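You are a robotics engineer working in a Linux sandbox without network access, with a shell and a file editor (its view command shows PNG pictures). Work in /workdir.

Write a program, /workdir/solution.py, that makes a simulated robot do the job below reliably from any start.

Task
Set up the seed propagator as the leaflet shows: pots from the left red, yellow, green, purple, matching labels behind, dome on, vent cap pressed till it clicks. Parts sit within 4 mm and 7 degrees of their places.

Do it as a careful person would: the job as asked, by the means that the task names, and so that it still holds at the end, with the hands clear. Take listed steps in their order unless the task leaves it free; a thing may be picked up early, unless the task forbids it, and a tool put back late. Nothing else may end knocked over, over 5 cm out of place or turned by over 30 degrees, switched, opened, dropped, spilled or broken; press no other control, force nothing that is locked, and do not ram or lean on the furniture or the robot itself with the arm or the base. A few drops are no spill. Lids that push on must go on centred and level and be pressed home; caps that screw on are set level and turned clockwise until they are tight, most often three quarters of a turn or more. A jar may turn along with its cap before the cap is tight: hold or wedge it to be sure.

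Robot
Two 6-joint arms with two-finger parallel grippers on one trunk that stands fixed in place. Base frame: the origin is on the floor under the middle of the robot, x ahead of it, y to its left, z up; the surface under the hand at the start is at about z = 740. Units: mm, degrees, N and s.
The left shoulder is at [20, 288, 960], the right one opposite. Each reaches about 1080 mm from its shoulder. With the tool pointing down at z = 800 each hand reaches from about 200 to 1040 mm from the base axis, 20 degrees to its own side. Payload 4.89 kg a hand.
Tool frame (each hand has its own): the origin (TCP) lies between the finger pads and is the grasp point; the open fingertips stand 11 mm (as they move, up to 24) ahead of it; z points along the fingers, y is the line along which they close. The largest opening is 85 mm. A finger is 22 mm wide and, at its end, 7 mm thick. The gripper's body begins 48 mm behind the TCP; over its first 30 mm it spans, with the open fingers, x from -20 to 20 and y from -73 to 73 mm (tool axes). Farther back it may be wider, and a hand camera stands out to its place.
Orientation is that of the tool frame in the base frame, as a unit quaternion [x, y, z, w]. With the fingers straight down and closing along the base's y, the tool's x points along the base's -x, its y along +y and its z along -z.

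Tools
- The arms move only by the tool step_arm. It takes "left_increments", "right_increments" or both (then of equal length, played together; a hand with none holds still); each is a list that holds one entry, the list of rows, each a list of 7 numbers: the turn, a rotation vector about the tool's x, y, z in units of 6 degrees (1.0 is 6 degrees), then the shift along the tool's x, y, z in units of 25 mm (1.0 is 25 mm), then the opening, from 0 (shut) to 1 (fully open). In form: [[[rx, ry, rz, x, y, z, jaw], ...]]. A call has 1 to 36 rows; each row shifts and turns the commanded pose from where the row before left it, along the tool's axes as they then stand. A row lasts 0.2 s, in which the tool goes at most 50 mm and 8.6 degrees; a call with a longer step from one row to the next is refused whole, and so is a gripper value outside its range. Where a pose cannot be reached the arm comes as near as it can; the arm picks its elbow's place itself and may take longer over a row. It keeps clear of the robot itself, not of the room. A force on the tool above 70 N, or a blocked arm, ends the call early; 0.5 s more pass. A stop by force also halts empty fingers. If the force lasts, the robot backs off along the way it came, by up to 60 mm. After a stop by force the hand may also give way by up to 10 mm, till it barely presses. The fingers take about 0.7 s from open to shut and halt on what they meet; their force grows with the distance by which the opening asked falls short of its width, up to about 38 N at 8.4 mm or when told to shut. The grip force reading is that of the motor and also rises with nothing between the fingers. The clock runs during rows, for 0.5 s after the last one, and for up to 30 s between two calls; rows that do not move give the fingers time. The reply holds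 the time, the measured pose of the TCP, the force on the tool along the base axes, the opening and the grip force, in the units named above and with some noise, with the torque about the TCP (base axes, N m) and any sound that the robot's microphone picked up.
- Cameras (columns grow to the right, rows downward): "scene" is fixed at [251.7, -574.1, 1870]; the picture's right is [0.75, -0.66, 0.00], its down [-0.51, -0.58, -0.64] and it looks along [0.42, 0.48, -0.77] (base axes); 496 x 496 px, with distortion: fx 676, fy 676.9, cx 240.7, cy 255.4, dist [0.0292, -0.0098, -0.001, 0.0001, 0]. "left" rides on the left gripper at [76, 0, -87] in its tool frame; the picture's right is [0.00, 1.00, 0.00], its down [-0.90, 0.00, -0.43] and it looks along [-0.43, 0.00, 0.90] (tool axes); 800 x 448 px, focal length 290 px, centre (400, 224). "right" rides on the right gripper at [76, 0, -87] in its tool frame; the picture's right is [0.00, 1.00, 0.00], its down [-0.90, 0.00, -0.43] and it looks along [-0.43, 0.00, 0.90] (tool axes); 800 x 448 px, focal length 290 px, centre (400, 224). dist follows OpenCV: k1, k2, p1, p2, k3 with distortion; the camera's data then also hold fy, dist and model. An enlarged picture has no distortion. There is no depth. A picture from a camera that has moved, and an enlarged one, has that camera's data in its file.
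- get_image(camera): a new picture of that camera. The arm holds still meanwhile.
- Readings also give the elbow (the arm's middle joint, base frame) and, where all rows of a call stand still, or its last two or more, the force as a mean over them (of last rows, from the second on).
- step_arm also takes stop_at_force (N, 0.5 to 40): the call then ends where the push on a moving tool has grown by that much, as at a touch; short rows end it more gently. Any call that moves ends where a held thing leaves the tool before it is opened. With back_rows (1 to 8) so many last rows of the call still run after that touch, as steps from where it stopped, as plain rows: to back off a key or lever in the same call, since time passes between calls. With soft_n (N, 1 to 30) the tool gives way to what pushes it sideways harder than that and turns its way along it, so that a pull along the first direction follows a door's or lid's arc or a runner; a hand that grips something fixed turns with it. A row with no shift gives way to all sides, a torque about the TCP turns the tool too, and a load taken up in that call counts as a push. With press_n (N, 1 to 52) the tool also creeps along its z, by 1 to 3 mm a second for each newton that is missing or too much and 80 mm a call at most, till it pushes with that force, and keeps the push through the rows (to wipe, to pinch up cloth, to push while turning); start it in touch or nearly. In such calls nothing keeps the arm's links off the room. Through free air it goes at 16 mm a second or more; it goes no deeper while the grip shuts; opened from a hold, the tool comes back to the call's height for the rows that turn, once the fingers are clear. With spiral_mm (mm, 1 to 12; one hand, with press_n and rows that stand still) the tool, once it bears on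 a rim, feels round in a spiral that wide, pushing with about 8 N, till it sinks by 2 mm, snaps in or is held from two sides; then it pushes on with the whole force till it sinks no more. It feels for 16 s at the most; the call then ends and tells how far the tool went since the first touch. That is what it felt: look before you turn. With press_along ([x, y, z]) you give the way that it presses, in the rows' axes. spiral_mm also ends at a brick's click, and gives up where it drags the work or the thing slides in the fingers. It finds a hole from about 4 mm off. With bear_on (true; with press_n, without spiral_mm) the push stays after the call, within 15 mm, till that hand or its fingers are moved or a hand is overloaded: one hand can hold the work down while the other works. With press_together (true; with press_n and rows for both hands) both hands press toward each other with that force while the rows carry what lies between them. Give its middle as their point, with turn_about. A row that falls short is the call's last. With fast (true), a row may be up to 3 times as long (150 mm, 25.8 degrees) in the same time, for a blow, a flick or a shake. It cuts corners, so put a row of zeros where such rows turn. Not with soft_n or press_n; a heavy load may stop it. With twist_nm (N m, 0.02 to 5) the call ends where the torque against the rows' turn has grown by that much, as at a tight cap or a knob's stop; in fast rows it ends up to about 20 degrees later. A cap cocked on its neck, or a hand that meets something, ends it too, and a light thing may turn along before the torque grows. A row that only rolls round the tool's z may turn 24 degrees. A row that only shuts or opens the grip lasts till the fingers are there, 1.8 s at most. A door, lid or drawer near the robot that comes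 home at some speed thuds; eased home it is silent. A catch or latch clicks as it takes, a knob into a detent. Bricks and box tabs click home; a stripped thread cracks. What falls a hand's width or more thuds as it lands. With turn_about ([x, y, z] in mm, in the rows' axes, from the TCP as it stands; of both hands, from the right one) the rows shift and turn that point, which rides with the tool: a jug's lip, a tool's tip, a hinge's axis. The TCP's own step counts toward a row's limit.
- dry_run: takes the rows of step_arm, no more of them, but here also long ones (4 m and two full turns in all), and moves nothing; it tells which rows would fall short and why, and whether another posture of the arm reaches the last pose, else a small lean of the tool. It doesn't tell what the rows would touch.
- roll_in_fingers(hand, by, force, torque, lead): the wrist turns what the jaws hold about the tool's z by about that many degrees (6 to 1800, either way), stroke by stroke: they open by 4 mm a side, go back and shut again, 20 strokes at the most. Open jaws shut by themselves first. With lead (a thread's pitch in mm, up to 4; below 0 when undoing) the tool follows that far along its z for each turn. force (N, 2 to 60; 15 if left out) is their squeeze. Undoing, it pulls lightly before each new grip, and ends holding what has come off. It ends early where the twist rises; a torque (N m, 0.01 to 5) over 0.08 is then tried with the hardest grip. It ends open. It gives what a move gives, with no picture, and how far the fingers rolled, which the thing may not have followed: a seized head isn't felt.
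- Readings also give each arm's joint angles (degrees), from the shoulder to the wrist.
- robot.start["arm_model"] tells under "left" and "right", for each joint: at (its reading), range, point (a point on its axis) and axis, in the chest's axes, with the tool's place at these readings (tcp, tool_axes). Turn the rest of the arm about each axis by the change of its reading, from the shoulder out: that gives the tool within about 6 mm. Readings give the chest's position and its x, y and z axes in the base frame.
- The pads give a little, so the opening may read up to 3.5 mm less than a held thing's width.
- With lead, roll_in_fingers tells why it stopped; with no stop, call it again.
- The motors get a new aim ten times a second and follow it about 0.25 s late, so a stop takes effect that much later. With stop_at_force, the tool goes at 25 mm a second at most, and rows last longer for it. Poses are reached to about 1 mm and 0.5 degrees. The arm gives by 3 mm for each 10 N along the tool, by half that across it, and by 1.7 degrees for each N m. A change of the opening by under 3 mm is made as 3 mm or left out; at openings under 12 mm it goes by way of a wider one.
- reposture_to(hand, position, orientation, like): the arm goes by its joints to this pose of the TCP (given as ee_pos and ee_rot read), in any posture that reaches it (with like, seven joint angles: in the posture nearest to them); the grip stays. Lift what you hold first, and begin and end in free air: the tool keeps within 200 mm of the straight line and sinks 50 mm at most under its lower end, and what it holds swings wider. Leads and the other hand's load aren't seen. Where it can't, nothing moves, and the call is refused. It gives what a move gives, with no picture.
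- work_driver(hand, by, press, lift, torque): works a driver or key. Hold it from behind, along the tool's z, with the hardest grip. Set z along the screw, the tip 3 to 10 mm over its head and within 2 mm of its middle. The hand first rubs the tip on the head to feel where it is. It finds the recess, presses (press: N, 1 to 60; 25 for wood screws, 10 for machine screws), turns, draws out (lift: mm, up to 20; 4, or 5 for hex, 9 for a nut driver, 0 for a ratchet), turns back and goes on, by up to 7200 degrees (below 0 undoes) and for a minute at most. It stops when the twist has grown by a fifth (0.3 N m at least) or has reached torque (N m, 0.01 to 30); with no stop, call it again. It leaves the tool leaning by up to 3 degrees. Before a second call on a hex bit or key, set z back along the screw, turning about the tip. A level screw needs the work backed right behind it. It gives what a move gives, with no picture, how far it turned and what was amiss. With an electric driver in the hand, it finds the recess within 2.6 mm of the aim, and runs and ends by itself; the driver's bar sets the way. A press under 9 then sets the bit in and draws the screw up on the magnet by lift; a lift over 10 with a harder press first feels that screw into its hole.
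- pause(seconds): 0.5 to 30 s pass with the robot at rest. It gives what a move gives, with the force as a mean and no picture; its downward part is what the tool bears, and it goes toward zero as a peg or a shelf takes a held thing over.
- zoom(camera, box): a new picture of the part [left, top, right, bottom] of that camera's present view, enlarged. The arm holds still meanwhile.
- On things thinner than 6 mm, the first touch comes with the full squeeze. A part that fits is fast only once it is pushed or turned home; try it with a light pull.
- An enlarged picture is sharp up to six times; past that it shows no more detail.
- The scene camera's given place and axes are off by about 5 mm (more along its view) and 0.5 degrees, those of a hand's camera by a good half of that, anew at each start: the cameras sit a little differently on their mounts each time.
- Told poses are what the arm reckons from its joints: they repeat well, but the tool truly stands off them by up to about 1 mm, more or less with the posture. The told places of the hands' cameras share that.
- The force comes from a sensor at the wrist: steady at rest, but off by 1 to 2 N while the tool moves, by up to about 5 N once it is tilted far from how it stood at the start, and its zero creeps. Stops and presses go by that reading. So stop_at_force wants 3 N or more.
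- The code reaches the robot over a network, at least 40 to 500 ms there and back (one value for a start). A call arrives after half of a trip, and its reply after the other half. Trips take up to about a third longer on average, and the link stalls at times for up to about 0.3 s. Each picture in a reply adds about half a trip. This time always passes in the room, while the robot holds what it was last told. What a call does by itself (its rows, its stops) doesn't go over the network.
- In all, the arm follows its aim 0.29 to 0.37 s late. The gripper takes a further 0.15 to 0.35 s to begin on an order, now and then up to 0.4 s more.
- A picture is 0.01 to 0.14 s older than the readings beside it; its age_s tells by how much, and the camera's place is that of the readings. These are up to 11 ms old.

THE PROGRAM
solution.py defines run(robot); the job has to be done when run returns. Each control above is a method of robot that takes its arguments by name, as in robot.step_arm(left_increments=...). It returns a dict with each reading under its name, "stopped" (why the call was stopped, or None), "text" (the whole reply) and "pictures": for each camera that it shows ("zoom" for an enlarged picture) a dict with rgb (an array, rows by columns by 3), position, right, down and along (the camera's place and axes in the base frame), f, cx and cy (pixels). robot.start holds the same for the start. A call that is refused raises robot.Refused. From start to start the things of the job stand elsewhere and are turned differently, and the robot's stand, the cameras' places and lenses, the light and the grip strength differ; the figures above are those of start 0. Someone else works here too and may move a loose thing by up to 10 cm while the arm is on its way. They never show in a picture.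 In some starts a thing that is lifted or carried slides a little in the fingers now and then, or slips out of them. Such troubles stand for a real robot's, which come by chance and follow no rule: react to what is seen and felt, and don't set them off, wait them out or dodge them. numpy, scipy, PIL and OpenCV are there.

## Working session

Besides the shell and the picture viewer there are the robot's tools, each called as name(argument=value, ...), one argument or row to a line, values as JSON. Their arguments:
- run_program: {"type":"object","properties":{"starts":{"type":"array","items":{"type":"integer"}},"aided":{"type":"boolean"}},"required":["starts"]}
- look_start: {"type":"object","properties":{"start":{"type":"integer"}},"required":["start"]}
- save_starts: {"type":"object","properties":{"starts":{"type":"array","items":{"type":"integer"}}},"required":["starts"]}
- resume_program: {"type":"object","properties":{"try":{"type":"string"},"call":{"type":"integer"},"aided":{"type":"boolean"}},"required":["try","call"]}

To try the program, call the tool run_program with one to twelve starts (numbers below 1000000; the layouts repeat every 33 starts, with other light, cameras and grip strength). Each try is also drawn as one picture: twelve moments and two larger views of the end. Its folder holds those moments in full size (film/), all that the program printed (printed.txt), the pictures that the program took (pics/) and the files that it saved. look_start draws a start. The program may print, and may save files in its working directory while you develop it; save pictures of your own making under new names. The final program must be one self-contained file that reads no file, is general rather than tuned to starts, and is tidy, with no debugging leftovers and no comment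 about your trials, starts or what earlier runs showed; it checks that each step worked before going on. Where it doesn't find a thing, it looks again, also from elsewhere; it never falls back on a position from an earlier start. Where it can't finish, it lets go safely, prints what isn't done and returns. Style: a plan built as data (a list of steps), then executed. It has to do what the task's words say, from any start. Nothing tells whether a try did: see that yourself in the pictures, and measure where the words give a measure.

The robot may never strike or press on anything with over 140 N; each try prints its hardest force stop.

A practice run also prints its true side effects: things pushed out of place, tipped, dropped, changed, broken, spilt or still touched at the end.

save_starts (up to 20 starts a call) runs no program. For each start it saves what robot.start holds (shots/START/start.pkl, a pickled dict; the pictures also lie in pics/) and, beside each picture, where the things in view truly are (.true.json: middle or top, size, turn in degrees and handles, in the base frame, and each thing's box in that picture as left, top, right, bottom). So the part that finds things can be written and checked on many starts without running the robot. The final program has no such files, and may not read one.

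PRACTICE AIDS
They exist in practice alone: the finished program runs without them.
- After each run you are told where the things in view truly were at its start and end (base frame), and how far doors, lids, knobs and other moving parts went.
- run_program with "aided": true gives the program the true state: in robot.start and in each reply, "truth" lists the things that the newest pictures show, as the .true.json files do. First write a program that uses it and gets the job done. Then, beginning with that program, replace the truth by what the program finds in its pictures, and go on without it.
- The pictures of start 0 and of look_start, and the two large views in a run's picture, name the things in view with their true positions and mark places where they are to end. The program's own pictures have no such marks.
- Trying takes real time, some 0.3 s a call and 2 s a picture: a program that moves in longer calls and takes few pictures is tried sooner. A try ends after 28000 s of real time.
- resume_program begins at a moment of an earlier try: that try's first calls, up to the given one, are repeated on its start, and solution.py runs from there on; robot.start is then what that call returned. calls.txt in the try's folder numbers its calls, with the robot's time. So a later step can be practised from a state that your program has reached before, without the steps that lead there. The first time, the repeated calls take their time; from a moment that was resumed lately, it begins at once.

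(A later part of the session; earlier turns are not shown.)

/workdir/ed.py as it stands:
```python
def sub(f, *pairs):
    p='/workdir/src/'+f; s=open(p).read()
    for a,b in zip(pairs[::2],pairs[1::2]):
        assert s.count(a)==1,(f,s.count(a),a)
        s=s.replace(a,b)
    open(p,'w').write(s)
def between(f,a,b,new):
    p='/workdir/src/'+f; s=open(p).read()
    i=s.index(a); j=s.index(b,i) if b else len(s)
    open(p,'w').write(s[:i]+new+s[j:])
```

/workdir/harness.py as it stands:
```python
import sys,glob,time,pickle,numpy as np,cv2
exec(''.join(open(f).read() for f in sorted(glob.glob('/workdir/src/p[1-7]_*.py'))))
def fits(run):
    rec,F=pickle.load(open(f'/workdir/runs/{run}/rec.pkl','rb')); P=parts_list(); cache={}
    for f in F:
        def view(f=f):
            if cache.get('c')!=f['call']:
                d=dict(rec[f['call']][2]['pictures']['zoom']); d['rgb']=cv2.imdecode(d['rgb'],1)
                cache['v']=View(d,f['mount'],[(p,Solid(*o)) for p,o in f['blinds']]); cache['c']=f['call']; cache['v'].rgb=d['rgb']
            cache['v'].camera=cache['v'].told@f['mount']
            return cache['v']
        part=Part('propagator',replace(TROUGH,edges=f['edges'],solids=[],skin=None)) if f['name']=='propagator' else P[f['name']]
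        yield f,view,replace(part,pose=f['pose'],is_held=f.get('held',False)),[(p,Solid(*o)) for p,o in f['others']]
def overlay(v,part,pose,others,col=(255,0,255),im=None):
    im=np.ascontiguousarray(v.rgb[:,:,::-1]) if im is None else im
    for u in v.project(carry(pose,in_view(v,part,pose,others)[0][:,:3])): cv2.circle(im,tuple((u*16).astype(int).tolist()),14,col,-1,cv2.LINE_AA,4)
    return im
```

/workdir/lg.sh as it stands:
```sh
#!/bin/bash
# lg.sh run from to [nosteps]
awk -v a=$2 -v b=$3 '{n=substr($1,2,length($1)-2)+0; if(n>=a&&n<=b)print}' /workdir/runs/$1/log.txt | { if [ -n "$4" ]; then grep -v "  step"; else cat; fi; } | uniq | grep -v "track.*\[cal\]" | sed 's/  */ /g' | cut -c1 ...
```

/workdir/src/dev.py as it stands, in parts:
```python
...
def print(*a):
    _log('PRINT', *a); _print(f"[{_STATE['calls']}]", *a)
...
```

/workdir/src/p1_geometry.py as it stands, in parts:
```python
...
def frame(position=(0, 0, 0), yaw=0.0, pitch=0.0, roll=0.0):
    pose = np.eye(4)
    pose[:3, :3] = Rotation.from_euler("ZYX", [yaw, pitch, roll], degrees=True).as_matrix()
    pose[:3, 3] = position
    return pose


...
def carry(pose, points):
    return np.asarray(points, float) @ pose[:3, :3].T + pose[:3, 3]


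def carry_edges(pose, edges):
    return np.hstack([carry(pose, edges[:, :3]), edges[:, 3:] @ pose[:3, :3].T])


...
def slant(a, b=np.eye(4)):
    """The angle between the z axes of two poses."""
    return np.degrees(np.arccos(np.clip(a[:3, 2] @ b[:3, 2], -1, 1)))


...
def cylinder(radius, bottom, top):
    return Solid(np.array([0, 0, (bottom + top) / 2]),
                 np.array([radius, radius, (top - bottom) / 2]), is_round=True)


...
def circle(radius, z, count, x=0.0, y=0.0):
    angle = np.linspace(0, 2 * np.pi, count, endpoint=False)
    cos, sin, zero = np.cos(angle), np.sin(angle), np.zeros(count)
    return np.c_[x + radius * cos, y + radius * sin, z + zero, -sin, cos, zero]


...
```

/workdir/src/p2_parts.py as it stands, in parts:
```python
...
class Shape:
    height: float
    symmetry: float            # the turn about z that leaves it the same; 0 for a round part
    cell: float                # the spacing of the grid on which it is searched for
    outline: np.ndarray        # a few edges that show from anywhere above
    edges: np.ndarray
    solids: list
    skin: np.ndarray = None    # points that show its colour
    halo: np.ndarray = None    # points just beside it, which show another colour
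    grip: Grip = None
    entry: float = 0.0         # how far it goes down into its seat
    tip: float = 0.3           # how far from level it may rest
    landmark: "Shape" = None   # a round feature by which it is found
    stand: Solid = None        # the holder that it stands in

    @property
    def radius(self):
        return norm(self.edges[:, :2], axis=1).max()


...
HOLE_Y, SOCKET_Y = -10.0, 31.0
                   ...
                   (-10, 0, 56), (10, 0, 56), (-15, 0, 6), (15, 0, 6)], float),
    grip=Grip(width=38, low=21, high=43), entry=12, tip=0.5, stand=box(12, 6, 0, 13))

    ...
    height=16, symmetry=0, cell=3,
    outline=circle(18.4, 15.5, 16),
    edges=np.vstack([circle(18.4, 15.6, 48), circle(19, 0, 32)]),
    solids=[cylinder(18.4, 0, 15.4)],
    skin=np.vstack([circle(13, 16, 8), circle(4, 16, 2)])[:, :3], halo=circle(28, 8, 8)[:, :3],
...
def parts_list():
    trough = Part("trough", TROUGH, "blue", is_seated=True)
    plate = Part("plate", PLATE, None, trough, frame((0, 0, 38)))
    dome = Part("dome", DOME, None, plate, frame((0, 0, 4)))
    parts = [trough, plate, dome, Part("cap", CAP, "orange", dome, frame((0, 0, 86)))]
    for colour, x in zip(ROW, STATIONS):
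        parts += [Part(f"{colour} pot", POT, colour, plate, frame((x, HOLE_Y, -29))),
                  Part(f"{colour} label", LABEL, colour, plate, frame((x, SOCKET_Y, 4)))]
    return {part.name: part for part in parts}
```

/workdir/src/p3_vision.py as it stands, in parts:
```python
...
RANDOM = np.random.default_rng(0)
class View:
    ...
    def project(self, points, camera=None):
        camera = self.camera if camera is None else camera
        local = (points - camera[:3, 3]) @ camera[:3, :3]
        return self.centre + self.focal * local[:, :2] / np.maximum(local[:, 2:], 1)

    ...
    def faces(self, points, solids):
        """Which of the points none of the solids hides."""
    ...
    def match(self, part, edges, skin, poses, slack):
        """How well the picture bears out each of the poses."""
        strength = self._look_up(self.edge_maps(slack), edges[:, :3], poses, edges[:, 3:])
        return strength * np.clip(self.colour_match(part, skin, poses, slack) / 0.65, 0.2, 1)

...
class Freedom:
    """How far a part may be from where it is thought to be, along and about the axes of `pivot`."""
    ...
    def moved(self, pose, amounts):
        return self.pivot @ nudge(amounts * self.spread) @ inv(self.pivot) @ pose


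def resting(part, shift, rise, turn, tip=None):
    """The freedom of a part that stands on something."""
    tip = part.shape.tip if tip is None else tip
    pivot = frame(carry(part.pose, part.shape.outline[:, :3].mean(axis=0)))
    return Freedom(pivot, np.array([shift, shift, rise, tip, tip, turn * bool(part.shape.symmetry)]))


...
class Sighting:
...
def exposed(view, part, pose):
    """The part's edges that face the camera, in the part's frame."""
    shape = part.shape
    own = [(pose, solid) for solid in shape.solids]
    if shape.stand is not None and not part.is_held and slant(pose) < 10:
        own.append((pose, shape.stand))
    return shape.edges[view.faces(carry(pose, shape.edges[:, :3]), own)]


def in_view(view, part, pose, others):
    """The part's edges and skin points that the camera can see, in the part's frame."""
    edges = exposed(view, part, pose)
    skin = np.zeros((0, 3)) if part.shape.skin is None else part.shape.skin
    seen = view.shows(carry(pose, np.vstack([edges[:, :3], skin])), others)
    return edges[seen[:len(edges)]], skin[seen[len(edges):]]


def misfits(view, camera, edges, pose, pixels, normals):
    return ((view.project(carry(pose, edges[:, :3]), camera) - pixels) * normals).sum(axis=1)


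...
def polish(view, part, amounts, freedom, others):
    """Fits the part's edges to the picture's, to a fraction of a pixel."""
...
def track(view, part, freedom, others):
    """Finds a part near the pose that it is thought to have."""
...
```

View /workdir/tmp/m.png

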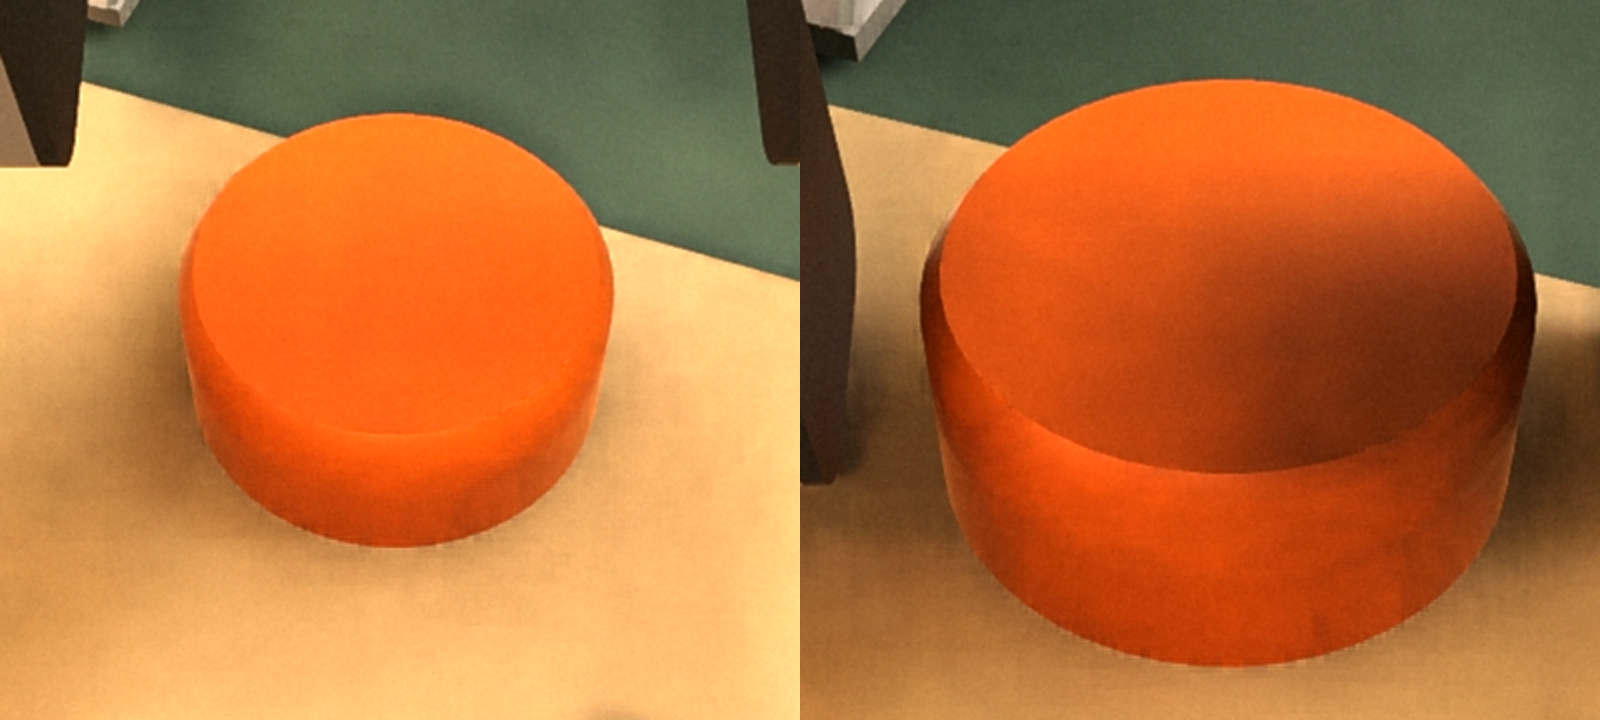

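```bash
cd /workdir && python3 - <<'E'
from ed import *
sub('p2_parts.py',
'''    outline=circle(18.4, 15.5, 16),
    edges=np.vstack([circle(18.4, 15.6, 48), circle(19, 0, 32)]),
    solids=[cylinder(18.4, 0, 15.4)],''',
'''    outline=circle(18.2, 16, 16),
    edges=np.vstack([circle(17.65, 16.3, 48), circle(19, 0, 40)]), contour=circle(19, 14.5, 48),
    solids=[cylinder(18.9, 0, 14.4), cylinder(17.9, 14, 16.5)],''',
'''    skin: np.ndarray = None    # points''','''    contour: np.ndarray = None    # rounded edges, which show only on the far side
    skin: np.ndarray = None    # points''',
'frame((x, SOCKET_Y, 4))','frame((x, SOCKET_Y, 1))',
'entry=12, tip=0.5','entry=15, tip=0.5')
sub('p3_vision.py',
'''    return shape.edges[view.faces(carry(pose, shape.edges[:, :3]), own)]''',
'''    edges = shape.edges
    if shape.contour is not None:
        to_eye = carry(inv(pose), view.camera[:3, 3]) - shape.contour[:, :3]
        edges = np.vstack([edges, shape.contour[(to_eye * shape.contour[:, :3])[:, :2].sum(axis=1) < 0]])
    return edges[view.faces(carry(pose, edges[:, :3]), own)]''')
E
cat > tmp/capt.py <<'E'
import sys; sys.path.insert(0,'/workdir')
from harness import *
ims=[]
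for f,view,part,others in fits('013_start31'):
    if f['call'] <=236 and f['name']=='cap' and f['kind']=='track':
        v=view(); t=time.time(); s=track(v,part,Freedom(*f['arg']),others)
        print(f['call'],f['arg'][1],(carry(s.pose,(0,0,8))-f['truth']['centre']).round(1),round(s.support,2),round(s.merit,2),round(slant(s.pose),1),round(time.time()-t,2))
        if f['call'] in (227,236): ims.append(overlay(v,part,s.pose,others))
cv2.imwrite('/workdir/tmp/m.png',np.hstack([ims[0],ims[-1]]))
E
python3 tmp/capt.py; python3 t_track.py 009_start31 010_start31 013_start31
```

```text
224 [4.  4.  2.  0.3 0.3 0. ] [ 1.8 -0.8 -0.1] 0.84 0.61 0.1 0.32
227 [1.5 1.5 1.5 0.3 0.3 0. ] [ 2.1 -1.1 -0.1] 0.99 0.71 0.1 0.2
232 [0.7 0.5 0.7 0.5 1.  1. ] [1.7 0.1 0.3] 0.94 0.74 0.5 0.09
232 [4.  0.5 4.  1.  7.  1. ] [1.8 0.2 0.2] 0.92 0.75 0.5 0.2
234 [0.7 0.5 0.7 0.5 1.  1. ] [ 2.6  0.7 -0.1] 0.9 0.71 1.9 0.09
234 [4.  0.5 4.  1.  7.  1. ] [2.2 0.5 0.3] 0.94 0.71 1.8 0.2
236 [0.7 0.5 0.7 0.5 1.  1. ] [ 4.8  1.5 -2.4] 0.48 0.57 2.4 0.09
236 [4.  0.5 4.  1.  7.  1. ] [ 2.4 -0.3  0. ] 0.96 0.74 0.7 0.21
plate 208 bad 29 bad&sure 29 med 0.08 [(3.4, 0.61), (4.7, 0.79), (4.9, 0.82), (4.2, 0.72), (3.2, 0.59), (4.4, 0.71)]
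pot 214 bad 0 bad&sure 0 med 0.12 []
propagator 156 bad 21 bad&sure 21 med 0.08 [(1.5, 0.91), (3.3, 0.72), (2.8, 0.99), (3.2, 0.65), (4.6, 0.65), (1.4, 0.97)]
label 20 bad 5 bad&sure 5 med 0.22 [(2.0, 1.0), (2.2, 1.0), (2.0, 0.94), (2.8, 0.94), (1.5, 0.81)]
dome 18 bad 3 bad&sure 3 med 0.28 [(1.7, 0.78), (1.7, 0.8), (3.4, 0.64)]
cap 8 bad 0 bad&sure 0 med 0.16 []
0.16215901306042305
```

```bash
cd /workdir && cat > t_track.py <<'E'
from harness import *
import collections,os
if os.environ.get('ALT'): exec(open(os.environ['ALT']).read())
rng=np.random.default_rng(1); R=collections.defaultdict(list); t0=time.time(); n=0
for run in sys.argv[1:]:
    last=None
    for f,view,part,others in fits(run):
        if f['kind']!='track' or not f['sure'] or (f['call'],f['name'])==last: continue
        if f['name'].endswith('pot') and rng.random()<.8: continue
        last=(f['call'],f['name']); v=view()
        part.pose=f['got']; ref=polish(v,part,np.zeros(6),resting(part,1,1,1),others)
        if ref.support<.7: continue
        for k in range(2):
            mk=lambda: resting(part,4,2,2) if f['name']!='propagator' else resting(part,2,1,.5,.1)
            part.pose=ref.pose; part.pose=mk().moved(ref.pose,rng.normal(size=6)*.8)
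            s=track(v,part,mk(),others); n+=1; E=in_view(v,part,ref.pose,others)[0][:,:3]
            e=norm(carry(s.pose,E)-carry(ref.pose,E),axis=1).mean()
            R[f['name'].split()[-1]].append((e,s.is_sure,s.support,s.support*s.merit/(ref.support*ref.merit),f['call']))
for k,v in R.items():
    v=np.array(v); bad=v[:,0]>1.2
    print(k,len(v),'bad',bad.sum(),'worse',(bad&(v[:,3]<.93)).sum(),'med',np.median(v[:,0]).round(2),[(round(a,1),round(c,2),round(d,2),int(e)) for a,b,c,d,e in v[bad][:7].tolist()])
print((time.time()-t0)/n)
E
cat > tmp/alt1.py <<'E'
def track(view, part, freedom, others):
    edges, skin = in_view(view, part, part.pose, others)
    if len(edges) < 15:
        return Sighting(part.pose)
    scale = view.scale(part.middle)
    swing = max(freedom.spread[:3].max(), np.radians(freedom.spread[3:].max()) * part.shape.radius)
    trials = RANDOM.normal(size=(2500, 6)); trials[0]=0
    corners = edges[::max(len(edges)//12,1), :3]
    for narrowing in (0.5, 0.33, 0.2, 0.12, 0.08, 0.05):
        slack = int(min(round(narrowing * swing * scale), 8))
        merit = view.match(part, edges, skin, freedom.moved(part.pose, trials), slack)
        elite = trials[np.argsort(0.002 * (trials ** 2).sum(axis=1) - merit)[:80]]
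        scatter = np.cov(elite.T) * 0.5 + np.eye(6) * (0.4 * narrowing) ** 2
        trials = elite[RANDOM.integers(80, size=1200)]
        trials = trials + RANDOM.multivariate_normal(np.zeros(6), scatter, size=1200)
        trials[0]=elite[0]
    fits = [(start, polish(view, part, start, freedom, others)) for start in (np.zeros(6), elite[0], elite[10], elite[30], elite[60])]
    return max((f for s,f in fits), key=lambda fit: fit.merit * fit.support)
E
(python3 t_track.py 010_start31 013_start31 > tmp/o0.txt &  ALT=tmp/alt1.py python3 t_track.py 010_start31 013_start31 > tmp/o1.txt; wait); cat tmp/o0.txt tmp/o1.txt
```

```text
plate 156 bad 30 worse 27 med 0.07 [(1.3, 0.97, 0.99, 126), (4.9, 0.82, 0.75, 143), (3.8, 0.82, 0.77, 143), (4.8, 0.8, 0.71, 145), (5.2, 0.81, 0.74, 149), (5.0, 0.82, 0.69, 151), (2.7, 0.75, 0.66, 153)]
pot 44 bad 0 worse 0 med 0.12 []
propagator 148 bad 19 worse 11 med 0.09 [(3.0, 0.67, 0.77, 51), (2.9, 0.97, 1.01, 53), (2.1, 0.94, 0.98, 55), (4.1, 0.48, 0.48, 57), (3.2, 0.74, 0.81, 57), (1.6, 0.81, 0.81, 128), (3.0, 0.66, 0.75, 45)]
label 38 bad 6 worse 3 med 0.21 [(3.2, 0.94, 0.98, 159), (2.3, 0.94, 0.89, 163), (2.7, 0.94, 0.88, 163), (5.0, 0.97, 1.61, 180), (8.0, 0.6, 0.12, 180), (1.3, 0.72, 1.03, 156)]
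dome 18 bad 5 worse 4 med 0.08 [(2.3, 0.62, 0.63, 215), (1.3, 0.67, 0.78, 221), (1.2, 0.76, 0.89, 221), (3.5, 0.5, 0.57, 232), (1.5, 0.83, 1.14, 232)]
cap 8 bad 0 worse 0 med 0.19 []
0.18697109326575567
plate 156 bad 24 worse 21 med 0.07 [(1.3, 0.97, 0.99, 126), (2.1, 0.92, 0.9, 143), (1.4, 0.91, 0.89, 145), (4.4, 0.84, 0.74, 149), (5.0, 0.83, 0.72, 151), (2.2, 0.76, 0.76, 153), (1.5, 0.86, 0.92, 153)]
pot 44 bad 0 worse 0 med 0.12 []
propagator 148 bad 18 worse 10 med 0.09 [(3.0, 0.67, 0.77, 51), (2.9, 0.97, 1.01, 53), (2.1, 0.94, 0.98, 55), (4.0, 0.51, 0.51, 57), (4.6, 0.77, 0.89, 57), (1.6, 0.81, 0.81, 128), (3.0, 0.68, 0.76, 45)]
label 38 bad 6 worse 2 med 0.22 [(2.4, 0.94, 1.03, 159), (1.8, 1.0, 1.0, 163), (2.6, 0.94, 0.88, 163), (5.1, 0.97, 1.62, 180), (7.7, 0.69, 0.17, 180), (1.3, 0.72, 1.03, 156)]
dome 18 bad 6 worse 5 med 0.56 [(2.3, 0.58, 0.55, 215), (2.7, 0.54, 0.56, 217), (1.5, 0.72, 0.87, 221), (1.7, 0.69, 0.82, 221), (3.2, 0.6, 0.65, 232), (1.3, 0.73, 0.94, 232)]
cap 8 bad 0 worse 0 med 0.19 []
0.26833238127162157
```

```bash
cd /workdir && cat > tmp/alt1.py <<'E'
def track(view, part, freedom, others):
    edges, skin = in_view(view, part, part.pose, others)
    if len(edges) < 15:
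        return Sighting(part.pose)
    edges = edges[np.linspace(0, len(edges) - 1, min(len(edges), 160)).astype(int)]
    def pixels(amounts): return view.project(carry(freedom.moved(part.pose, amounts), edges[:, :3])).ravel()
    slopes = np.array([pixels(0.1 * unit) - pixels(0 * unit) for unit in np.eye(6)]) * 10
    stiffness = slopes @ slopes.T / len(edges)
    swing = np.sqrt(np.linalg.eigvalsh(stiffness)[-1])
    climbers = RANDOM.normal(size=(1, 3000, 6)); climbers[0,0]=0
    for stage,(narrowing, count, brood) in enumerate(((0.33, 150, 12), (0.25, 120, 14), (0.18, 80, 20), (0.12, 60, 24), (0.08,40,30), (0.05,20,40), (0.03, 10, 60), (0.0, 4, 1))):
        slack = int(min(round(narrowing * swing), 8))
        trials = climbers.reshape(-1, 6)
        merit = (view.match(part, edges, skin, freedom.moved(part.pose, trials), slack) - 0.002 * (trials ** 2).sum(axis=1)).reshape(climbers.shape[:2])
        if stage:
            trials, merit = climbers[np.arange(len(climbers)), merit.argmax(axis=1)], merit.max(axis=1)
        elite = trials[np.argsort(-merit.ravel())[:count]]
        scatter = inv(stiffness / max(0.7*narrowing * swing, 0.5) ** 2 + np.eye(6) / 0.5**2)
        steps = RANDOM.multivariate_normal(np.zeros(6), scatter, size=(count, brood)); steps[:, 0] = 0
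        climbers = elite[:, None] + steps
    fits = [polish(view, part, start, freedom, others) for start in (np.zeros(6), *elite[:3])]
    return max(fits, key=lambda fit: fit.merit * fit.support)
E
cat > tmp/alt2.py <<'E'
from scipy.ndimage import gaussian_filter1d
def normals_of(view, edges):
    pixels = view.project(edges[:, :3])
    along = view.project(edges[:, :3] + 0.1 * edges[:, 3:]) - pixels
    along /= norm(along, axis=1, keepdims=True) + 1e-9
    return pixels, np.c_[-along[:, 1], along[:, 0]]
def descend(view, part, freedom, others, centre):
    pose = freedom.moved(part.pose, centre)
    edges, skin = in_view(view, part, pose, others)
    if len(edges) < 15: return []
    pixels, normals = normals_of(view, carry_edges(pose, edges))
    J = np.array([misfits(view, view.camera, edges, freedom.moved(part.pose, centre + 0.1 * u), pixels, normals) * 10 for u in np.eye(6)])
    reach = int(min(3 * norm(J, axis=0).max() + 6, 90))
    steps = np.arange(-reach, reach + .1, 1.0)
    profile = 0; along = np.c_[normals[:, 1], -normals[:, 0]]
    for aside in (-2, -1, 0, 1, 2):
        at = ((pixels + aside * along)[:, None] + steps[:, None] * normals[:, None]).astype(np.float32)
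        profile = profile + cv2.remap(view.smooth, at[..., 0], at[..., 1], cv2.INTER_LINEAR, borderMode=cv2.BORDER_REPLICATE) / 5
    slope = norm(np.gradient(np.log(profile + 16), axis=1), axis=2) / 1.73
    peak = (slope >= np.roll(slope, 1, 1)) & (slope >= np.roll(slope, -1, 1))
    strength = peak * slope**2 / (slope**2 + 0.025**2)
    rows = np.arange(len(edges))
    trials = RANDOM.normal(size=(400, 6)) - centre; trials[0] = 0
    for sigma in (4, 3, 2, 1.5, 1.2):
        soft = gaussian_filter1d(strength, sigma, axis=1) * sigma * 2.5 + 0.1
        pull = np.gradient(soft, axis=1) / soft * sigma ** 2
        H = inv(0.6*J @ J.T + np.eye(6) * 4)
        for _ in range(4):
            index = np.clip(np.rint(trials @ J).astype(int) + reach, 0, 2 * reach)
            trials = trials + (pull[rows, index] @ J.T - 4 * (trials + centre)) @ H
    merit = view.match(part, edges, skin, freedom.moved(part.pose, trials + centre), 0) - 0.002 * ((trials+centre) ** 2).sum(axis=1)
    out = []
    for _ in range(2):
        b = trials[merit.argmax()]; out.append(b + centre)
        merit[np.abs((trials - b) @ J).mean(axis=1) < 1] = -9
    return out
def track(view, part, freedom, others):
    edges, skin = in_view(view, part, part.pose, others)
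    if len(edges) < 15:
        return Sighting(part.pose)
    scale = view.scale(part.middle)
    swing = max(freedom.spread[:3].max(), np.radians(freedom.spread[3:].max()) * part.shape.radius)
    trials, best = RANDOM.normal(size=(2500, 6)), np.zeros(6)
    for narrowing in (0.5, 0.33, 0.2, 0.12, 0.06, 0.03, 0.0):
        slack = int(min(round(narrowing * swing * scale), 8))
        trials[0] = best
        merit = view.match(part, edges, skin, freedom.moved(part.pose, trials), slack)
        elite = trials[np.argsort(0.002 * (trials ** 2).sum(axis=1) - merit)[:40]]
        best, scatter = elite[0], np.cov(elite.T) * 0.5 + np.eye(6) * (0.4 * narrowing) ** 2
        trials = elite[RANDOM.integers(40, size=1200)]
        trials = trials + RANDOM.multivariate_normal(np.zeros(6), scatter, size=1200)
    fits = [polish(view, part, start, freedom, others) for start in (np.zeros(6), best, *descend(view,part,freedom,others,best))]
    return max(fits, key=lambda fit: fit.merit * fit.support)
E
export OMP_NUM_THREADS=1 OPENBLAS_NUM_THREADS=1
(ALT=tmp/alt2.py python3 t_track.py 010_start31 013_start31 > tmp/o2.txt &  ALT=tmp/alt1.py python3 t_track.py 010_start31 013_start31 > tmp/o1.txt; wait); cat tmp/o1.txt tmp/o2.txt
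```

```text
plate 156 bad 25 worse 22 med 0.07 [(1.3, 0.97, 0.99, 126), (3.8, 0.83, 0.78, 143), (4.7, 0.8, 0.71, 145), (4.9, 0.81, 0.75, 149), (3.1, 0.83, 0.75, 151), (3.5, 0.66, 0.72, 155), (3.0, 0.61, 0.71, 157)]
pot 44 bad 0 worse 0 med 0.12 []
propagator 148 bad 18 worse 10 med 0.09 [(3.0, 0.67, 0.78, 51), (2.9, 0.97, 1.01, 53), (2.1, 0.94, 0.98, 55), (4.1, 0.49, 0.5, 57), (4.6, 0.78, 0.9, 57), (1.6, 0.81, 0.81, 128), (3.0, 0.68, 0.76, 45)]
label 38 bad 6 worse 2 med 0.21 [(3.2, 0.94, 0.98, 159), (1.7, 1.0, 1.0, 163), (2.6, 0.94, 0.88, 163), (4.9, 0.97, 1.6, 180), (8.7, 0.64, 0.14, 180), (1.3, 0.72, 1.03, 156)]
dome 18 bad 2 worse 1 med 0.5 [(2.6, 0.69, 0.8, 221), (1.5, 0.83, 1.14, 232)]
cap 8 bad 0 worse 0 med 0.19 []
0.2228512983877682
plate 156 bad 13 worse 9 med 0.07 [(1.3, 0.97, 0.99, 126), (3.8, 0.83, 0.78, 143), (3.8, 0.62, 0.72, 157), (2.0, 0.76, 0.92, 157), (1.4, 0.71, 0.68, 120), (1.6, 0.7, 0.6, 122), (3.1, 0.71, 0.7, 160)]
pot 44 bad 0 worse 0 med 0.12 []
propagator 148 bad 12 worse 1 med 0.09 [(2.9, 0.97, 1.01, 53), (2.1, 0.94, 0.98, 55), (5.4, 0.94, 1.11, 57), (1.4, 0.94, 0.98, 57), (1.9, 0.95, 0.91, 45), (1.7, 1.0, 1.0, 49), (1.7, 1.0, 0.99, 49)]
label 38 bad 6 worse 1 med 0.21 [(1.8, 0.94, 1.04, 159), (2.5, 0.94, 1.03, 159), (1.7, 1.0, 1.0, 163), (2.6, 0.94, 0.88, 163), (5.0, 1.0, 1.7, 180), (1.3, 0.72, 1.03, 156)]
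dome 18 bad 1 worse 0 med 0.05 [(1.5, 0.83, 1.14, 232)]
cap 8 bad 0 worse 0 med 0.19 []
0.256649298575318
```

```bash
cd /workdir && cat > tmp/dbg.py <<'E'
import sys; sys.path.insert(0,'/workdir')
from harness import *
exec(open('/workdir/tmp/alt2.py').read())
rng=np.random.default_rng(1); ims=[]
want={('010_start31',143,'plate'),('010_start31',57,'propagator'),('013_start31',163,'yellow label'),('013_start31',180,'green label')}
for run in ('010_start31','013_start31'):
  for f,view,part,others in fits(run):
    key=(run,f['call'],f['name'])
    if key not in want or f['kind']!='track': continue
    want.discard(key); v=view(); part.pose=f['got']; ref=polish(v,part,np.zeros(6),resting(part,1,1,1),others)
    worst=None
    for k in range(8):
        mk=lambda: resting(part,4,2,2) if f['name']!='propagator' else resting(part,2,1,.5,.1)
        part.pose=ref.pose; part.pose=mk().moved(ref.pose,rng.normal(size=6)*.8)
        s=track(v,part,mk(),others); e=norm(s.pose[:3,3]-ref.pose[:3,3])
        if worst is None or e>worst[0]: worst=(e,s)
    print(key,(worst[1].pose[:3,3]-ref.pose[:3,3]).round(1),ref.support,worst[1].support,ref.merit,worst[1].merit,f['truth']['centre'],ref.pose[:3,3].round(1))
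    ims.append(overlay(v,part,worst[1].pose,others,(0,255,255),overlay(v,part,ref.pose,others)))
while len(ims)<4: ims.append(ims[0]*0)
cv2.imwrite('/workdir/tmp/m.png',np.vstack([np.hstack(ims[:2]),np.hstack(ims[2:])]))
E
python3 tmp/dbg.py
```

```text
('010_start31', 57, 'propagator') [ 5.2 -1.7 -0.2] 0.9393939393939394 0.9305555555555556 0.7366055846214294 0.8027594089508057 [802.0, 140.0, 766.0] [801.  139.1 740.2]
('010_start31', 143, 'plate') [-0.1  0.   0.2] 0.9850746268656716 0.9850746268656716 0.8605925440788269 0.8557441830635071 [802.0, 140.0, 795.0] [801.7 138.9 778. ]
```

View /workdir/tmp/m.png

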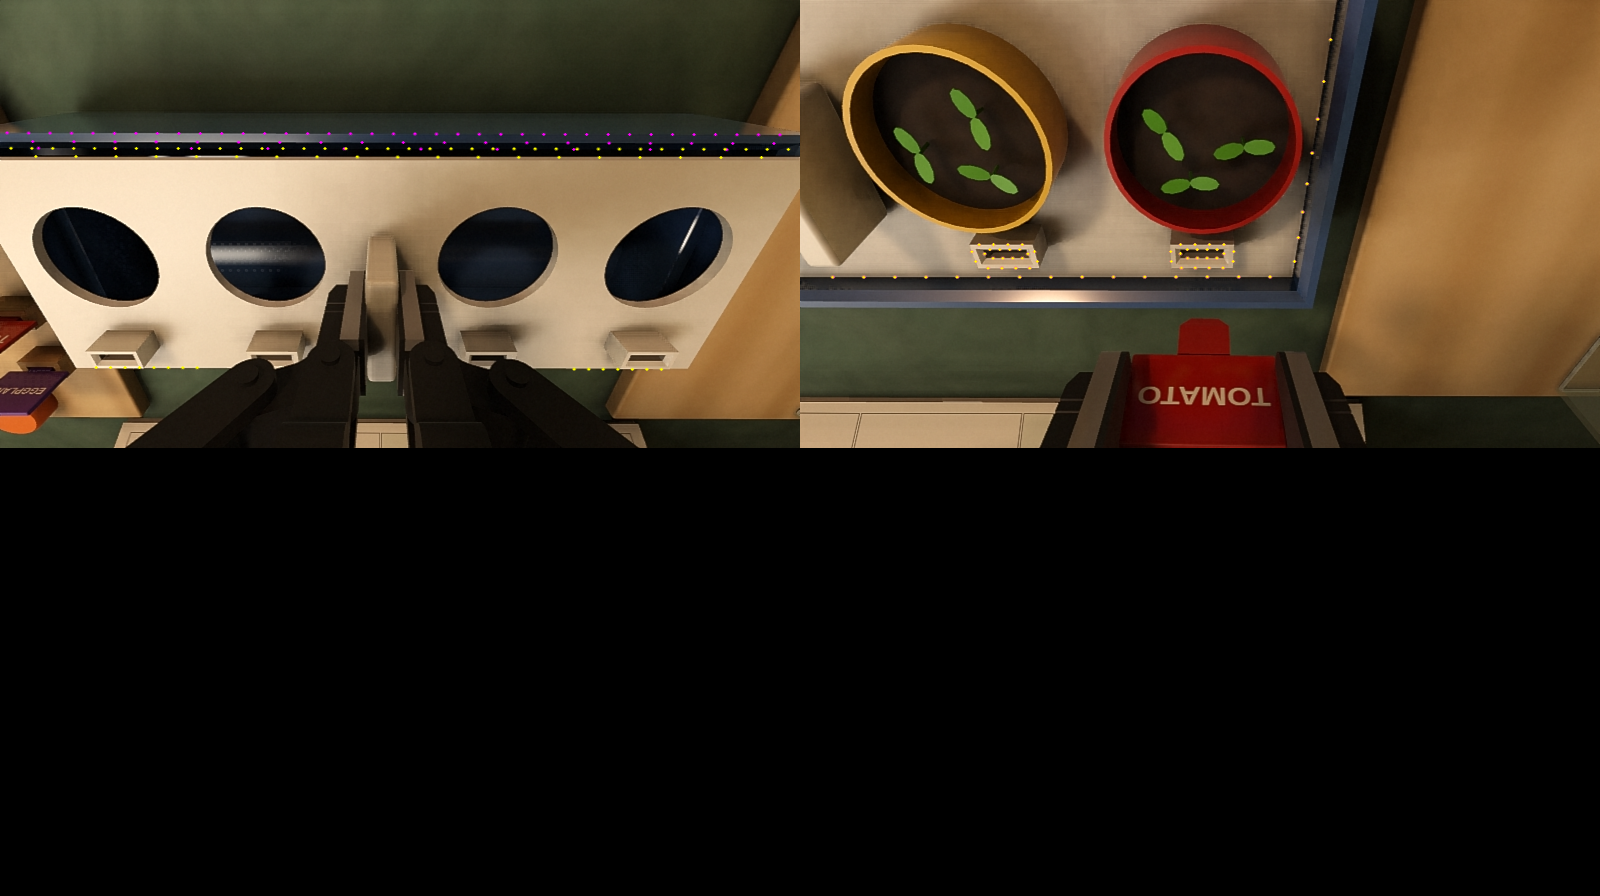

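```bash
cd /workdir && python3 - <<'E'
s=open('tmp/alt2.py').read()
s=s[:s.index('def track(')]+'''
def track(view, part, freedom, others):
    first = descend(view,part,freedom,others,np.zeros(6))
    if not first: return Sighting(part.pose)
    fits = [polish(view, part, start, freedom, others) for start in (np.zeros(6), first[0], *descend(view,part,freedom,others,first[0]))]
    return max(fits, key=lambda fit: fit.merit * fit.support)
'''
open('tmp/alt3.py','w').write(s)
open('tmp/alt4.py','w').write(s.replace('(4, 3, 2, 1.5, 1.2)','(6, 4, 3, 2, 1.5, 1.2)').replace('size=(400, 6)','size=(600, 6)').replace('0.6*J @ J.T','0.4*J @ J.T'))
E
export OMP_NUM_THREADS=1 OPENBLAS_NUM_THREADS=1
(ALT=tmp/alt3.py python3 t_track.py 010_start31 013_start31 > tmp/o2.txt &  ALT=tmp/alt4.py python3 t_track.py 010_start31 013_start31 > tmp/o1.txt; wait); cat tmp/o2.txt tmp/o1.txt
```

```text
plate 156 bad 11 worse 10 med 0.06 [(1.3, 0.97, 0.99, 126), (3.8, 0.83, 0.78, 143), (3.9, 0.65, 0.76, 157), (2.8, 0.74, 0.82, 157), (4.7, 0.74, 0.72, 161), (2.1, 0.87, 0.84, 120), (1.2, 0.74, 0.71, 120)]
pot 44 bad 0 worse 0 med 0.12 []
propagator 148 bad 12 worse 1 med 0.09 [(5.5, 0.75, 0.82, 51), (2.9, 0.97, 1.01, 53), (2.1, 0.94, 0.98, 55), (1.4, 0.95, 1.01, 57), (1.4, 0.94, 0.98, 57), (1.7, 1.0, 1.0, 49), (1.7, 1.0, 0.99, 49)]
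label 38 bad 6 worse 2 med 0.18 [(1.3, 1.0, 1.2, 159), (3.7, 0.94, 1.06, 159), (2.6, 0.81, 0.65, 163), (2.6, 0.94, 0.88, 163), (5.1, 0.97, 1.66, 180), (1.3, 0.72, 1.03, 156)]
dome 18 bad 3 worse 3 med 0.53 [(4.1, 0.6, 0.54, 215), (1.3, 0.77, 0.92, 221), (1.2, 0.78, 0.92, 221)]
cap 8 bad 0 worse 0 med 0.19 []
0.19409370885311977
plate 156 bad 13 worse 10 med 0.06 [(1.3, 0.97, 0.99, 126), (3.9, 0.65, 0.77, 157), (3.3, 0.74, 0.85, 157), (1.6, 0.73, 0.66, 122), (1.8, 0.66, 0.69, 160), (4.0, 0.77, 0.82, 176), (2.8, 0.75, 0.71, 176)]
pot 44 bad 0 worse 0 med 0.13 []
propagator 148 bad 15 worse 5 med 0.09 [(5.5, 0.75, 0.82, 51), (4.7, 0.99, 1.07, 53), (2.1, 0.94, 0.98, 55), (2.8, 0.69, 0.79, 57), (1.4, 0.94, 0.98, 57), (3.0, 0.68, 0.77, 45), (3.2, 0.66, 0.71, 47)]
label 38 bad 5 worse 3 med 0.23 [(2.5, 0.94, 1.03, 159), (2.5, 0.81, 0.65, 163), (2.5, 0.82, 0.65, 163), (5.1, 0.97, 1.63, 180), (6.5, 0.69, 0.48, 180)]
dome 18 bad 2 worse 2 med 0.29 [(1.9, 0.82, 0.9, 215), (1.7, 0.77, 0.91, 221)]
cap 8 bad 0 worse 0 med 0.19 []
0.20030428599385383
```

```bash
cd /workdir && ./lg.sh 013_start31 127 198 | grep -v "propagator\|track plate" | cut -c1-150 | sed -n '1,200p' | grep -v "step.* 1 \[" | head -90
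```

```text
[127] step right 15 [448.8, -349.4, 999.3] F [0.0, 0.3, 0.3] w 85.1 t 283.0 
[128] step left 17 [854.4, -78.8, 838.9] F [0.5, 0.2, 0.6] w 50.2 t 287.3 
[129] track red label OK h1.00 s0.81 c0.90 m0.80 [856.3 -77.7 752.7] -90.0 t0.1 ERR [-0.8 -0.6 1.2] 0.0 tilt 0.1/0
[131] step left 10 {'stop_at_force': 6.0} [852.9, -77.4, 798.2] F [0.7, -0.2, 1.2] w 50.2 t 291.6 
[132] track red label OK h1.00 s0.98 c0.97 m0.80 [855.8 -77.7 752.9] -89.9 t0.2 ERR [-1.2 -0.7 1.4] 0.1 tilt 0.2/0
[134] step left 6 [852.8, -77.2, 815.9] F [0.0, 0.6, -0.6] w 38.0 t 295.5 
[135] step left 5 [852.7, -77.1, 847.4] F [0.2, 0.3, -0.6] w 38.0 t 297.6 
[136] step left 14 [831.7, 249.1, 865.4] F [1.0, 0.2, -0.9] w 38.0 t 301.2 
[137] track red label OK h1.00 s0.61 c1.00 m0.69 [833.7 248.7 817.3] -89.7 t0.8 ERR [-2.6 -0.2 1.8] 0.3 tilt 0.8/0
[137] track red label OK h1.00 s0.73 c1.00 m0.76 [835.2 248.6 815.5] -89.9 t1.0 ERR [-0.4 -0.3 0. ] 0.1 tilt 1.0/0
[138] step left 5 [828.2, 250.2, 850.6] F [0.2, -0.2, 0.5] w 38.0 t 303.9 
[139] track red label OK h1.00 s0.69 c1.00 m0.77 [832.7 249.4 800.8] -89.9 t0.4 ERR [-0.3 -0.5 0.3] 0.1 tilt 0.4/1
[139] track red label OK h1.00 s0.69 c1.00 m0.77 [832.8 249.4 800.7] -89.8 t0.3 ERR [-0.2 -0.5 0.2] 0.2 tilt 0.3/1
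[140] step left 11 {'stop_at_force': 6.0} [827.5, 250.4, 829.2] F [0.5, 0.3, 0.6] w 38.0 t 307.8 
[140] PRINT gap red label -3.6
[142] step left 8 [827.3, 250.0, 875.9] F [0.1, -0.1, -0.1] w 43.9 t 312.0 
[143] track red label OK h0.97 s0.73 c1.00 m0.82 [831.8 249.7 779.2] -89.7 t0.7 ERR [-1.5 -1.2 0.7] 0.3 tilt 0.7/0
[143] PRINT seat red label [-111.3 31.4 0.5] 0.5
[143] route yellow label right lean 25 yaw 0 turn 0
[144] step left 13 [450.7, 350.9, 1000.2] F [0.5, 0.8, 0.2] w 85.1 t 316.2 
[145] step right 15 [893.3, -165.1, 839.3] F [-0.7, 1.5, 0.7] w 50.5 t 320.1 
[146] track yellow label OK h1.00 s1.00 c0.98 m0.79 [ 900.6 -163.5 752.8] -89.7 t0.0 ERR [ 1.6 -0.5 1.3] 0.3 tilt 0.0/0
[148] step right 11 {'stop_at_force': 6.0} [895.4, -163.4, 798.1] F [-0.3, 1.7, 1.0] w 50.5 t 324.7 
[149] track yellow label OK h1.00 s0.90 c0.97 m0.76 [ 900.4 -163.8 752.7] -90.0 t0.1 ERR [ 1.4 -0.8 1.2] 0.0 tilt 0.1/0
[151] step right 6 [895.4, -163.3, 815.9] F [-0.2, 1.8, 0.3] w 38.0 t 329.4 
[152] step right 5 [895.2, -163.1, 848.2] F [-0.2, 1.6, 0.4] w 38.0 t 331.6 
[153] step right 15 [826.3, 183.1, 865.9] F [-0.1, 1.6, 1.0] w 38.0 t 335.4 
[154] track yellow label OK h0.94 s0.81 c0.96 m0.73 [831.7 182. 820.4] -89.1 t0.8 ERR [ 1.7 -0.7 0.9] 0.9 tilt 0.8/1
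[154] track yellow label OK h0.97 s0.82 c0.96 m0.75 [832.6 182. 819.5] -89.4 t1.8 ERR [ 3.2 -0.7 -0. ] 0.6 tilt 1.8/1
[155] step right 5 [829.1, 184.9, 846.5] F [0.0, 1.6, 1.0] w 38.0 t 338.3 
[156] track yellow label OK h1.00 s0.61 c0.97 m0.71 [833.8 184.9 801.3] -89.6 t1.1 ERR [ 1.2 -0.3 0.8] 0.4 tilt 1.1/0
[156] track yellow label OK h1.00 s0.75 c0.97 m0.75 [834.2 184.9 800.6] -89.8 t3.0 ERR [ 2.3 -0.1 0.1] 0.2 tilt 3.0/0
[158] track yellow label OK h0.96 s0.77 c0.97 m0.74 [835.1 183.1 801.1] -89.7 t1.3 ERR [ 2.6 -0.7 0.6] 0.3 tilt 1.3/4
[158] track yellow label OK h0.97 s0.80 c0.97 m0.74 [835.2 183.1 801.1] -89.9 t1.8 ERR [ 2.5 -0.7 0.6] 0.1 tilt 1.8/4
[160] track yellow label OK h0.96 s0.70 c0.96 m0.74 [833.4 183.4 800.4] -89.9 t1.0 ERR [ 1.8 -0.7 -0.1] 0.1 tilt 1.0/2
[160] track yellow label OK h0.96 s0.72 c0.96 m0.74 [833.4 183.4 800.5] -89.8 t0.9 ERR [ 1.7 -0.7 -0. ] 0.2 tilt 0.9/2
[161] step right 11 {'stop_at_force': 6.0} [827.3, 184.4, 825.1] F [-0.4, 1.8, 1.3] w 38.0 t 346.7 
[161] PRINT gap yellow label -3.7
[163] step right 8 [827.3, 184.6, 872.1] F [-0.2, 1.9, 0.2] w 43.9 t 350.3 
[164] track yellow label OK h1.00 s1.00 c0.92 m0.73 [834. 184.3 780.2] -89.5 t0.6 ERR [0.8 0.2 1.7] 0.5 tilt 0.6/0
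[164] PRINT seat yellow label [-45.3 30.9 1.2] 0.5
[164] route green label right lean 10 yaw 0 turn 0
[165] step right 11 [853.3, -165.9, 839.6] F [0.0, 1.2, 0.4] w 50.2 t 354.4 
[166] track green label OK h1.00 s1.00 c0.99 m0.82 [ 858.8 -163.6 752.5] -89.9 t0.1 ERR [ 1.8 -0.6 1. ] 0.1 tilt 0.1/0
[168] step right 10 {'stop_at_force': 6.0} [856.7, -164.3, 797.5] F [-0.2, 0.8, 0.8] w 50.2 t 358.9 
[169] track green label OK h1.00 s1.00 c0.98 m0.83 [ 858.6 -163.5 752.8] -90.0 t0.1 ERR [ 1.6 -0.5 1.3] 0.0 tilt 0.1/0
[171] step right 6 [856.4, -164.2, 814.9] F [-0.2, 0.8, 0.1] w 38.0 t 363.1 
[173] step right 12 [833.1, 94.4, 865.2] F [-0.3, 0.5, 0.2] w 38.0 t 367.5 
[174] track green label OK h1.00 s0.63 c0.99 m0.68 [835.1 94.3 820.5] -89.9 t0.4 ERR [1.1 0.2 1. ] -0.9 tilt 0.4/1
[174] track green label OK h1.00 s0.65 c1.00 m0.67 [835.1 94.3 819.2] -89.7 t5.2 ERR [ 3. 0.2 -0.4] -0.7 tilt 5.2/1
[175] step right 5 [833.0, 94.2, 845.6] F [-0.2, 1.4, 0.4] w 38.0 t 370.5 
[176] track green label OK h1.00 s0.64 c1.00 m0.68 [835.8 94.2 801.1] -90.0 t0.4 ERR [1.6 0.1 0.6] -1.0 tilt 0.4/1
[176] track green label OK h1.00 s0.68 c1.00 m0.70 [836.5 94.2 800.2] -89.7 t0.7 ERR [ 2.6 -0. -0.3] -0.7 tilt 0.7/1
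[178] track green label OK h1.00 s0.67 c1.00 m0.68 [834.5 93.3 800.5] -89.7 t0.2 ERR [ 1.5 -0.6 1. ] -0.7 tilt 0.2/1
[178] track green label OK h1.00 s0.67 c1.00 m0.65 [834. 93.3 801.2] -89.4 t0.9 ERR [ 0.7 -0.5 1.7] -0.4 tilt 0.9/1
[179] step right 11 {'stop_at_force': 6.0} [832.5, 94.4, 824.9] F [0.1, 1.0, 0.7] w 38.0 t 376.9 
[179] PRINT gap green label -2.7
[181] step right 8 [832.5, 94.0, 871.3] F [0.1, 0.5, 0.0] w 43.9 t 381.2 
[182] track green label OK h1.00 s0.95 c0.97 m0.77 [835. 93.7 779.4] -89.1 t0.5 ERR [ 1.8 -0.3 0.9] -0.1 tilt 0.5/0
[182] PRINT seat green label [45.4 31.1 0.8] 0.6
[182] route purple label right lean 5 yaw 0 turn 0
[183] step right 9 [898.0, -79.1, 840.3] F [-0.5, 0.4, 0.7] w 50.2 t 384.9 
[184] track purple label OK h1.00 s0.76 c0.90 m0.78 [900.4 -77.9 752.4] -90.0 t0.1 ERR [ 1.5 -1. 0.9] 0.0 tilt 0.1/0
[186] step right 10 {'stop_at_force': 6.0} [899.3, -78.9, 796.3] F [0.3, 0.5, 0.5] w 50.2 t 389.2 
[187] track purple label OK h1.00 s0.83 c0.95 m0.77 [901. -77.9 752.4] -90.0 t0.6 ERR [ 1.8 -1. 0.9] -0.0 tilt 0.6/0
[189] step right 6 [899.0, -79.0, 814.5] F [0.1, 0.4, -0.1] w 38.0 t 393.3 
[191] step right 8 [834.0, 28.6, 863.4] F [0.1, 0.5, 0.0] w 38.0 t 396.8 
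[192] track purple label OK h1.00 s0.52 c1.00 m0.60 [835.7 28.2 819.2] -90.7 t0.7 ERR [ 1.4 -0.9 0.7] -0.7 tilt 0.7/1
[192] track purple label OK h1.00 s0.61 c1.00 m0.60 [835.1 28.2 820.4] -90.9 t1.5 ERR [ 0.5 -0.8 1.9] -0.9 tilt 1.5/1
[193] step right 5 [835.4, 28.3, 844.0] F [0.1, 0.5, 0.4] w 38.0 t 399.7 
[194] track purple label OK h1.00 s0.70 c1.00 m0.63 [835. 27.6 800.8] -90.0 t0.7 ERR [ 1.2 -0.2 1.3] -1.0 tilt 0.7/1
[194] track purple label OK h0.94 s0.65 c1.00 m0.64 [836. 27.7 799. ] -89.8 t1.8 ERR [ 2.6 -0.4 -0.5] -0.8 tilt 1.8/1
[195] step right 11 {'stop_at_force': 6.0} [834.5, 28.0, 823.8] F [0.2, 1.0, 3.2] w 38.0 t 403.7 
[195] PRINT gap purple label -2.6
[197] step right 8 [834.0, 27.8, 868.8] F [0.1, 0.7, -0.2] w 44.6 t 407.5 
[198] track purple label OK h0.97 s0.79 c0.91 m0.77 [835.7 27.5 779.3] -89.0 t0.5 ERR [ 1.5 -0.4 0.8] -0.0 tilt 0.5/0
[198] PRINT seat purple label [111.4 31.8 0. ] 0.9
[198] route dome left lean 1 yaw 91 turn 180
```

```bash
cd /workdir && cat > tmp/dbg.py <<'E'
import sys; sys.path.insert(0,'/workdir')
from harness import *
ims=[]; want={139,156,176,194,132,169}
for f,view,part,others in fits('013_start31'):
    if f['call'] not in want or 'label' not in f['name']: continue
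    want.discard(f['call']); v=view(); pose=f['got']
    c=v.project(carry(pose,[(0,0,21)]))[0]; s=v.scale(pose[:3,3]); r=int(30*s); k=520/(2*r)
    M=np.array([[k,0,260-k*c[0]],[0,k,260-k*c[1]]]); im=cv2.warpAffine((255*(v.rgb[:,:,::-1]/255)**.6).astype(np.uint8),M,(520,520),flags=cv2.INTER_CUBIC)
    e,_=in_view(v,part,pose,others)
    for u in v.project(carry(pose,e[:,:3]))@M[:,:2].T+M[:,2]: cv2.circle(im,tuple((u*16).astype(int).tolist()),20,(255,255,0),-1,cv2.LINE_AA,4)
    ims.append(im[::-1,::-1]); print(f['call'],round(s,1))
cv2.imwrite('/workdir/tmp/m.png',np.vstack([np.hstack(ims[:3]),np.hstack(ims[3:])]))
E
python3 tmp/dbg.py
```

```text
132 6.8
139 3.4
156 3.2
169 6.6
176 3.4
194 3.6
```

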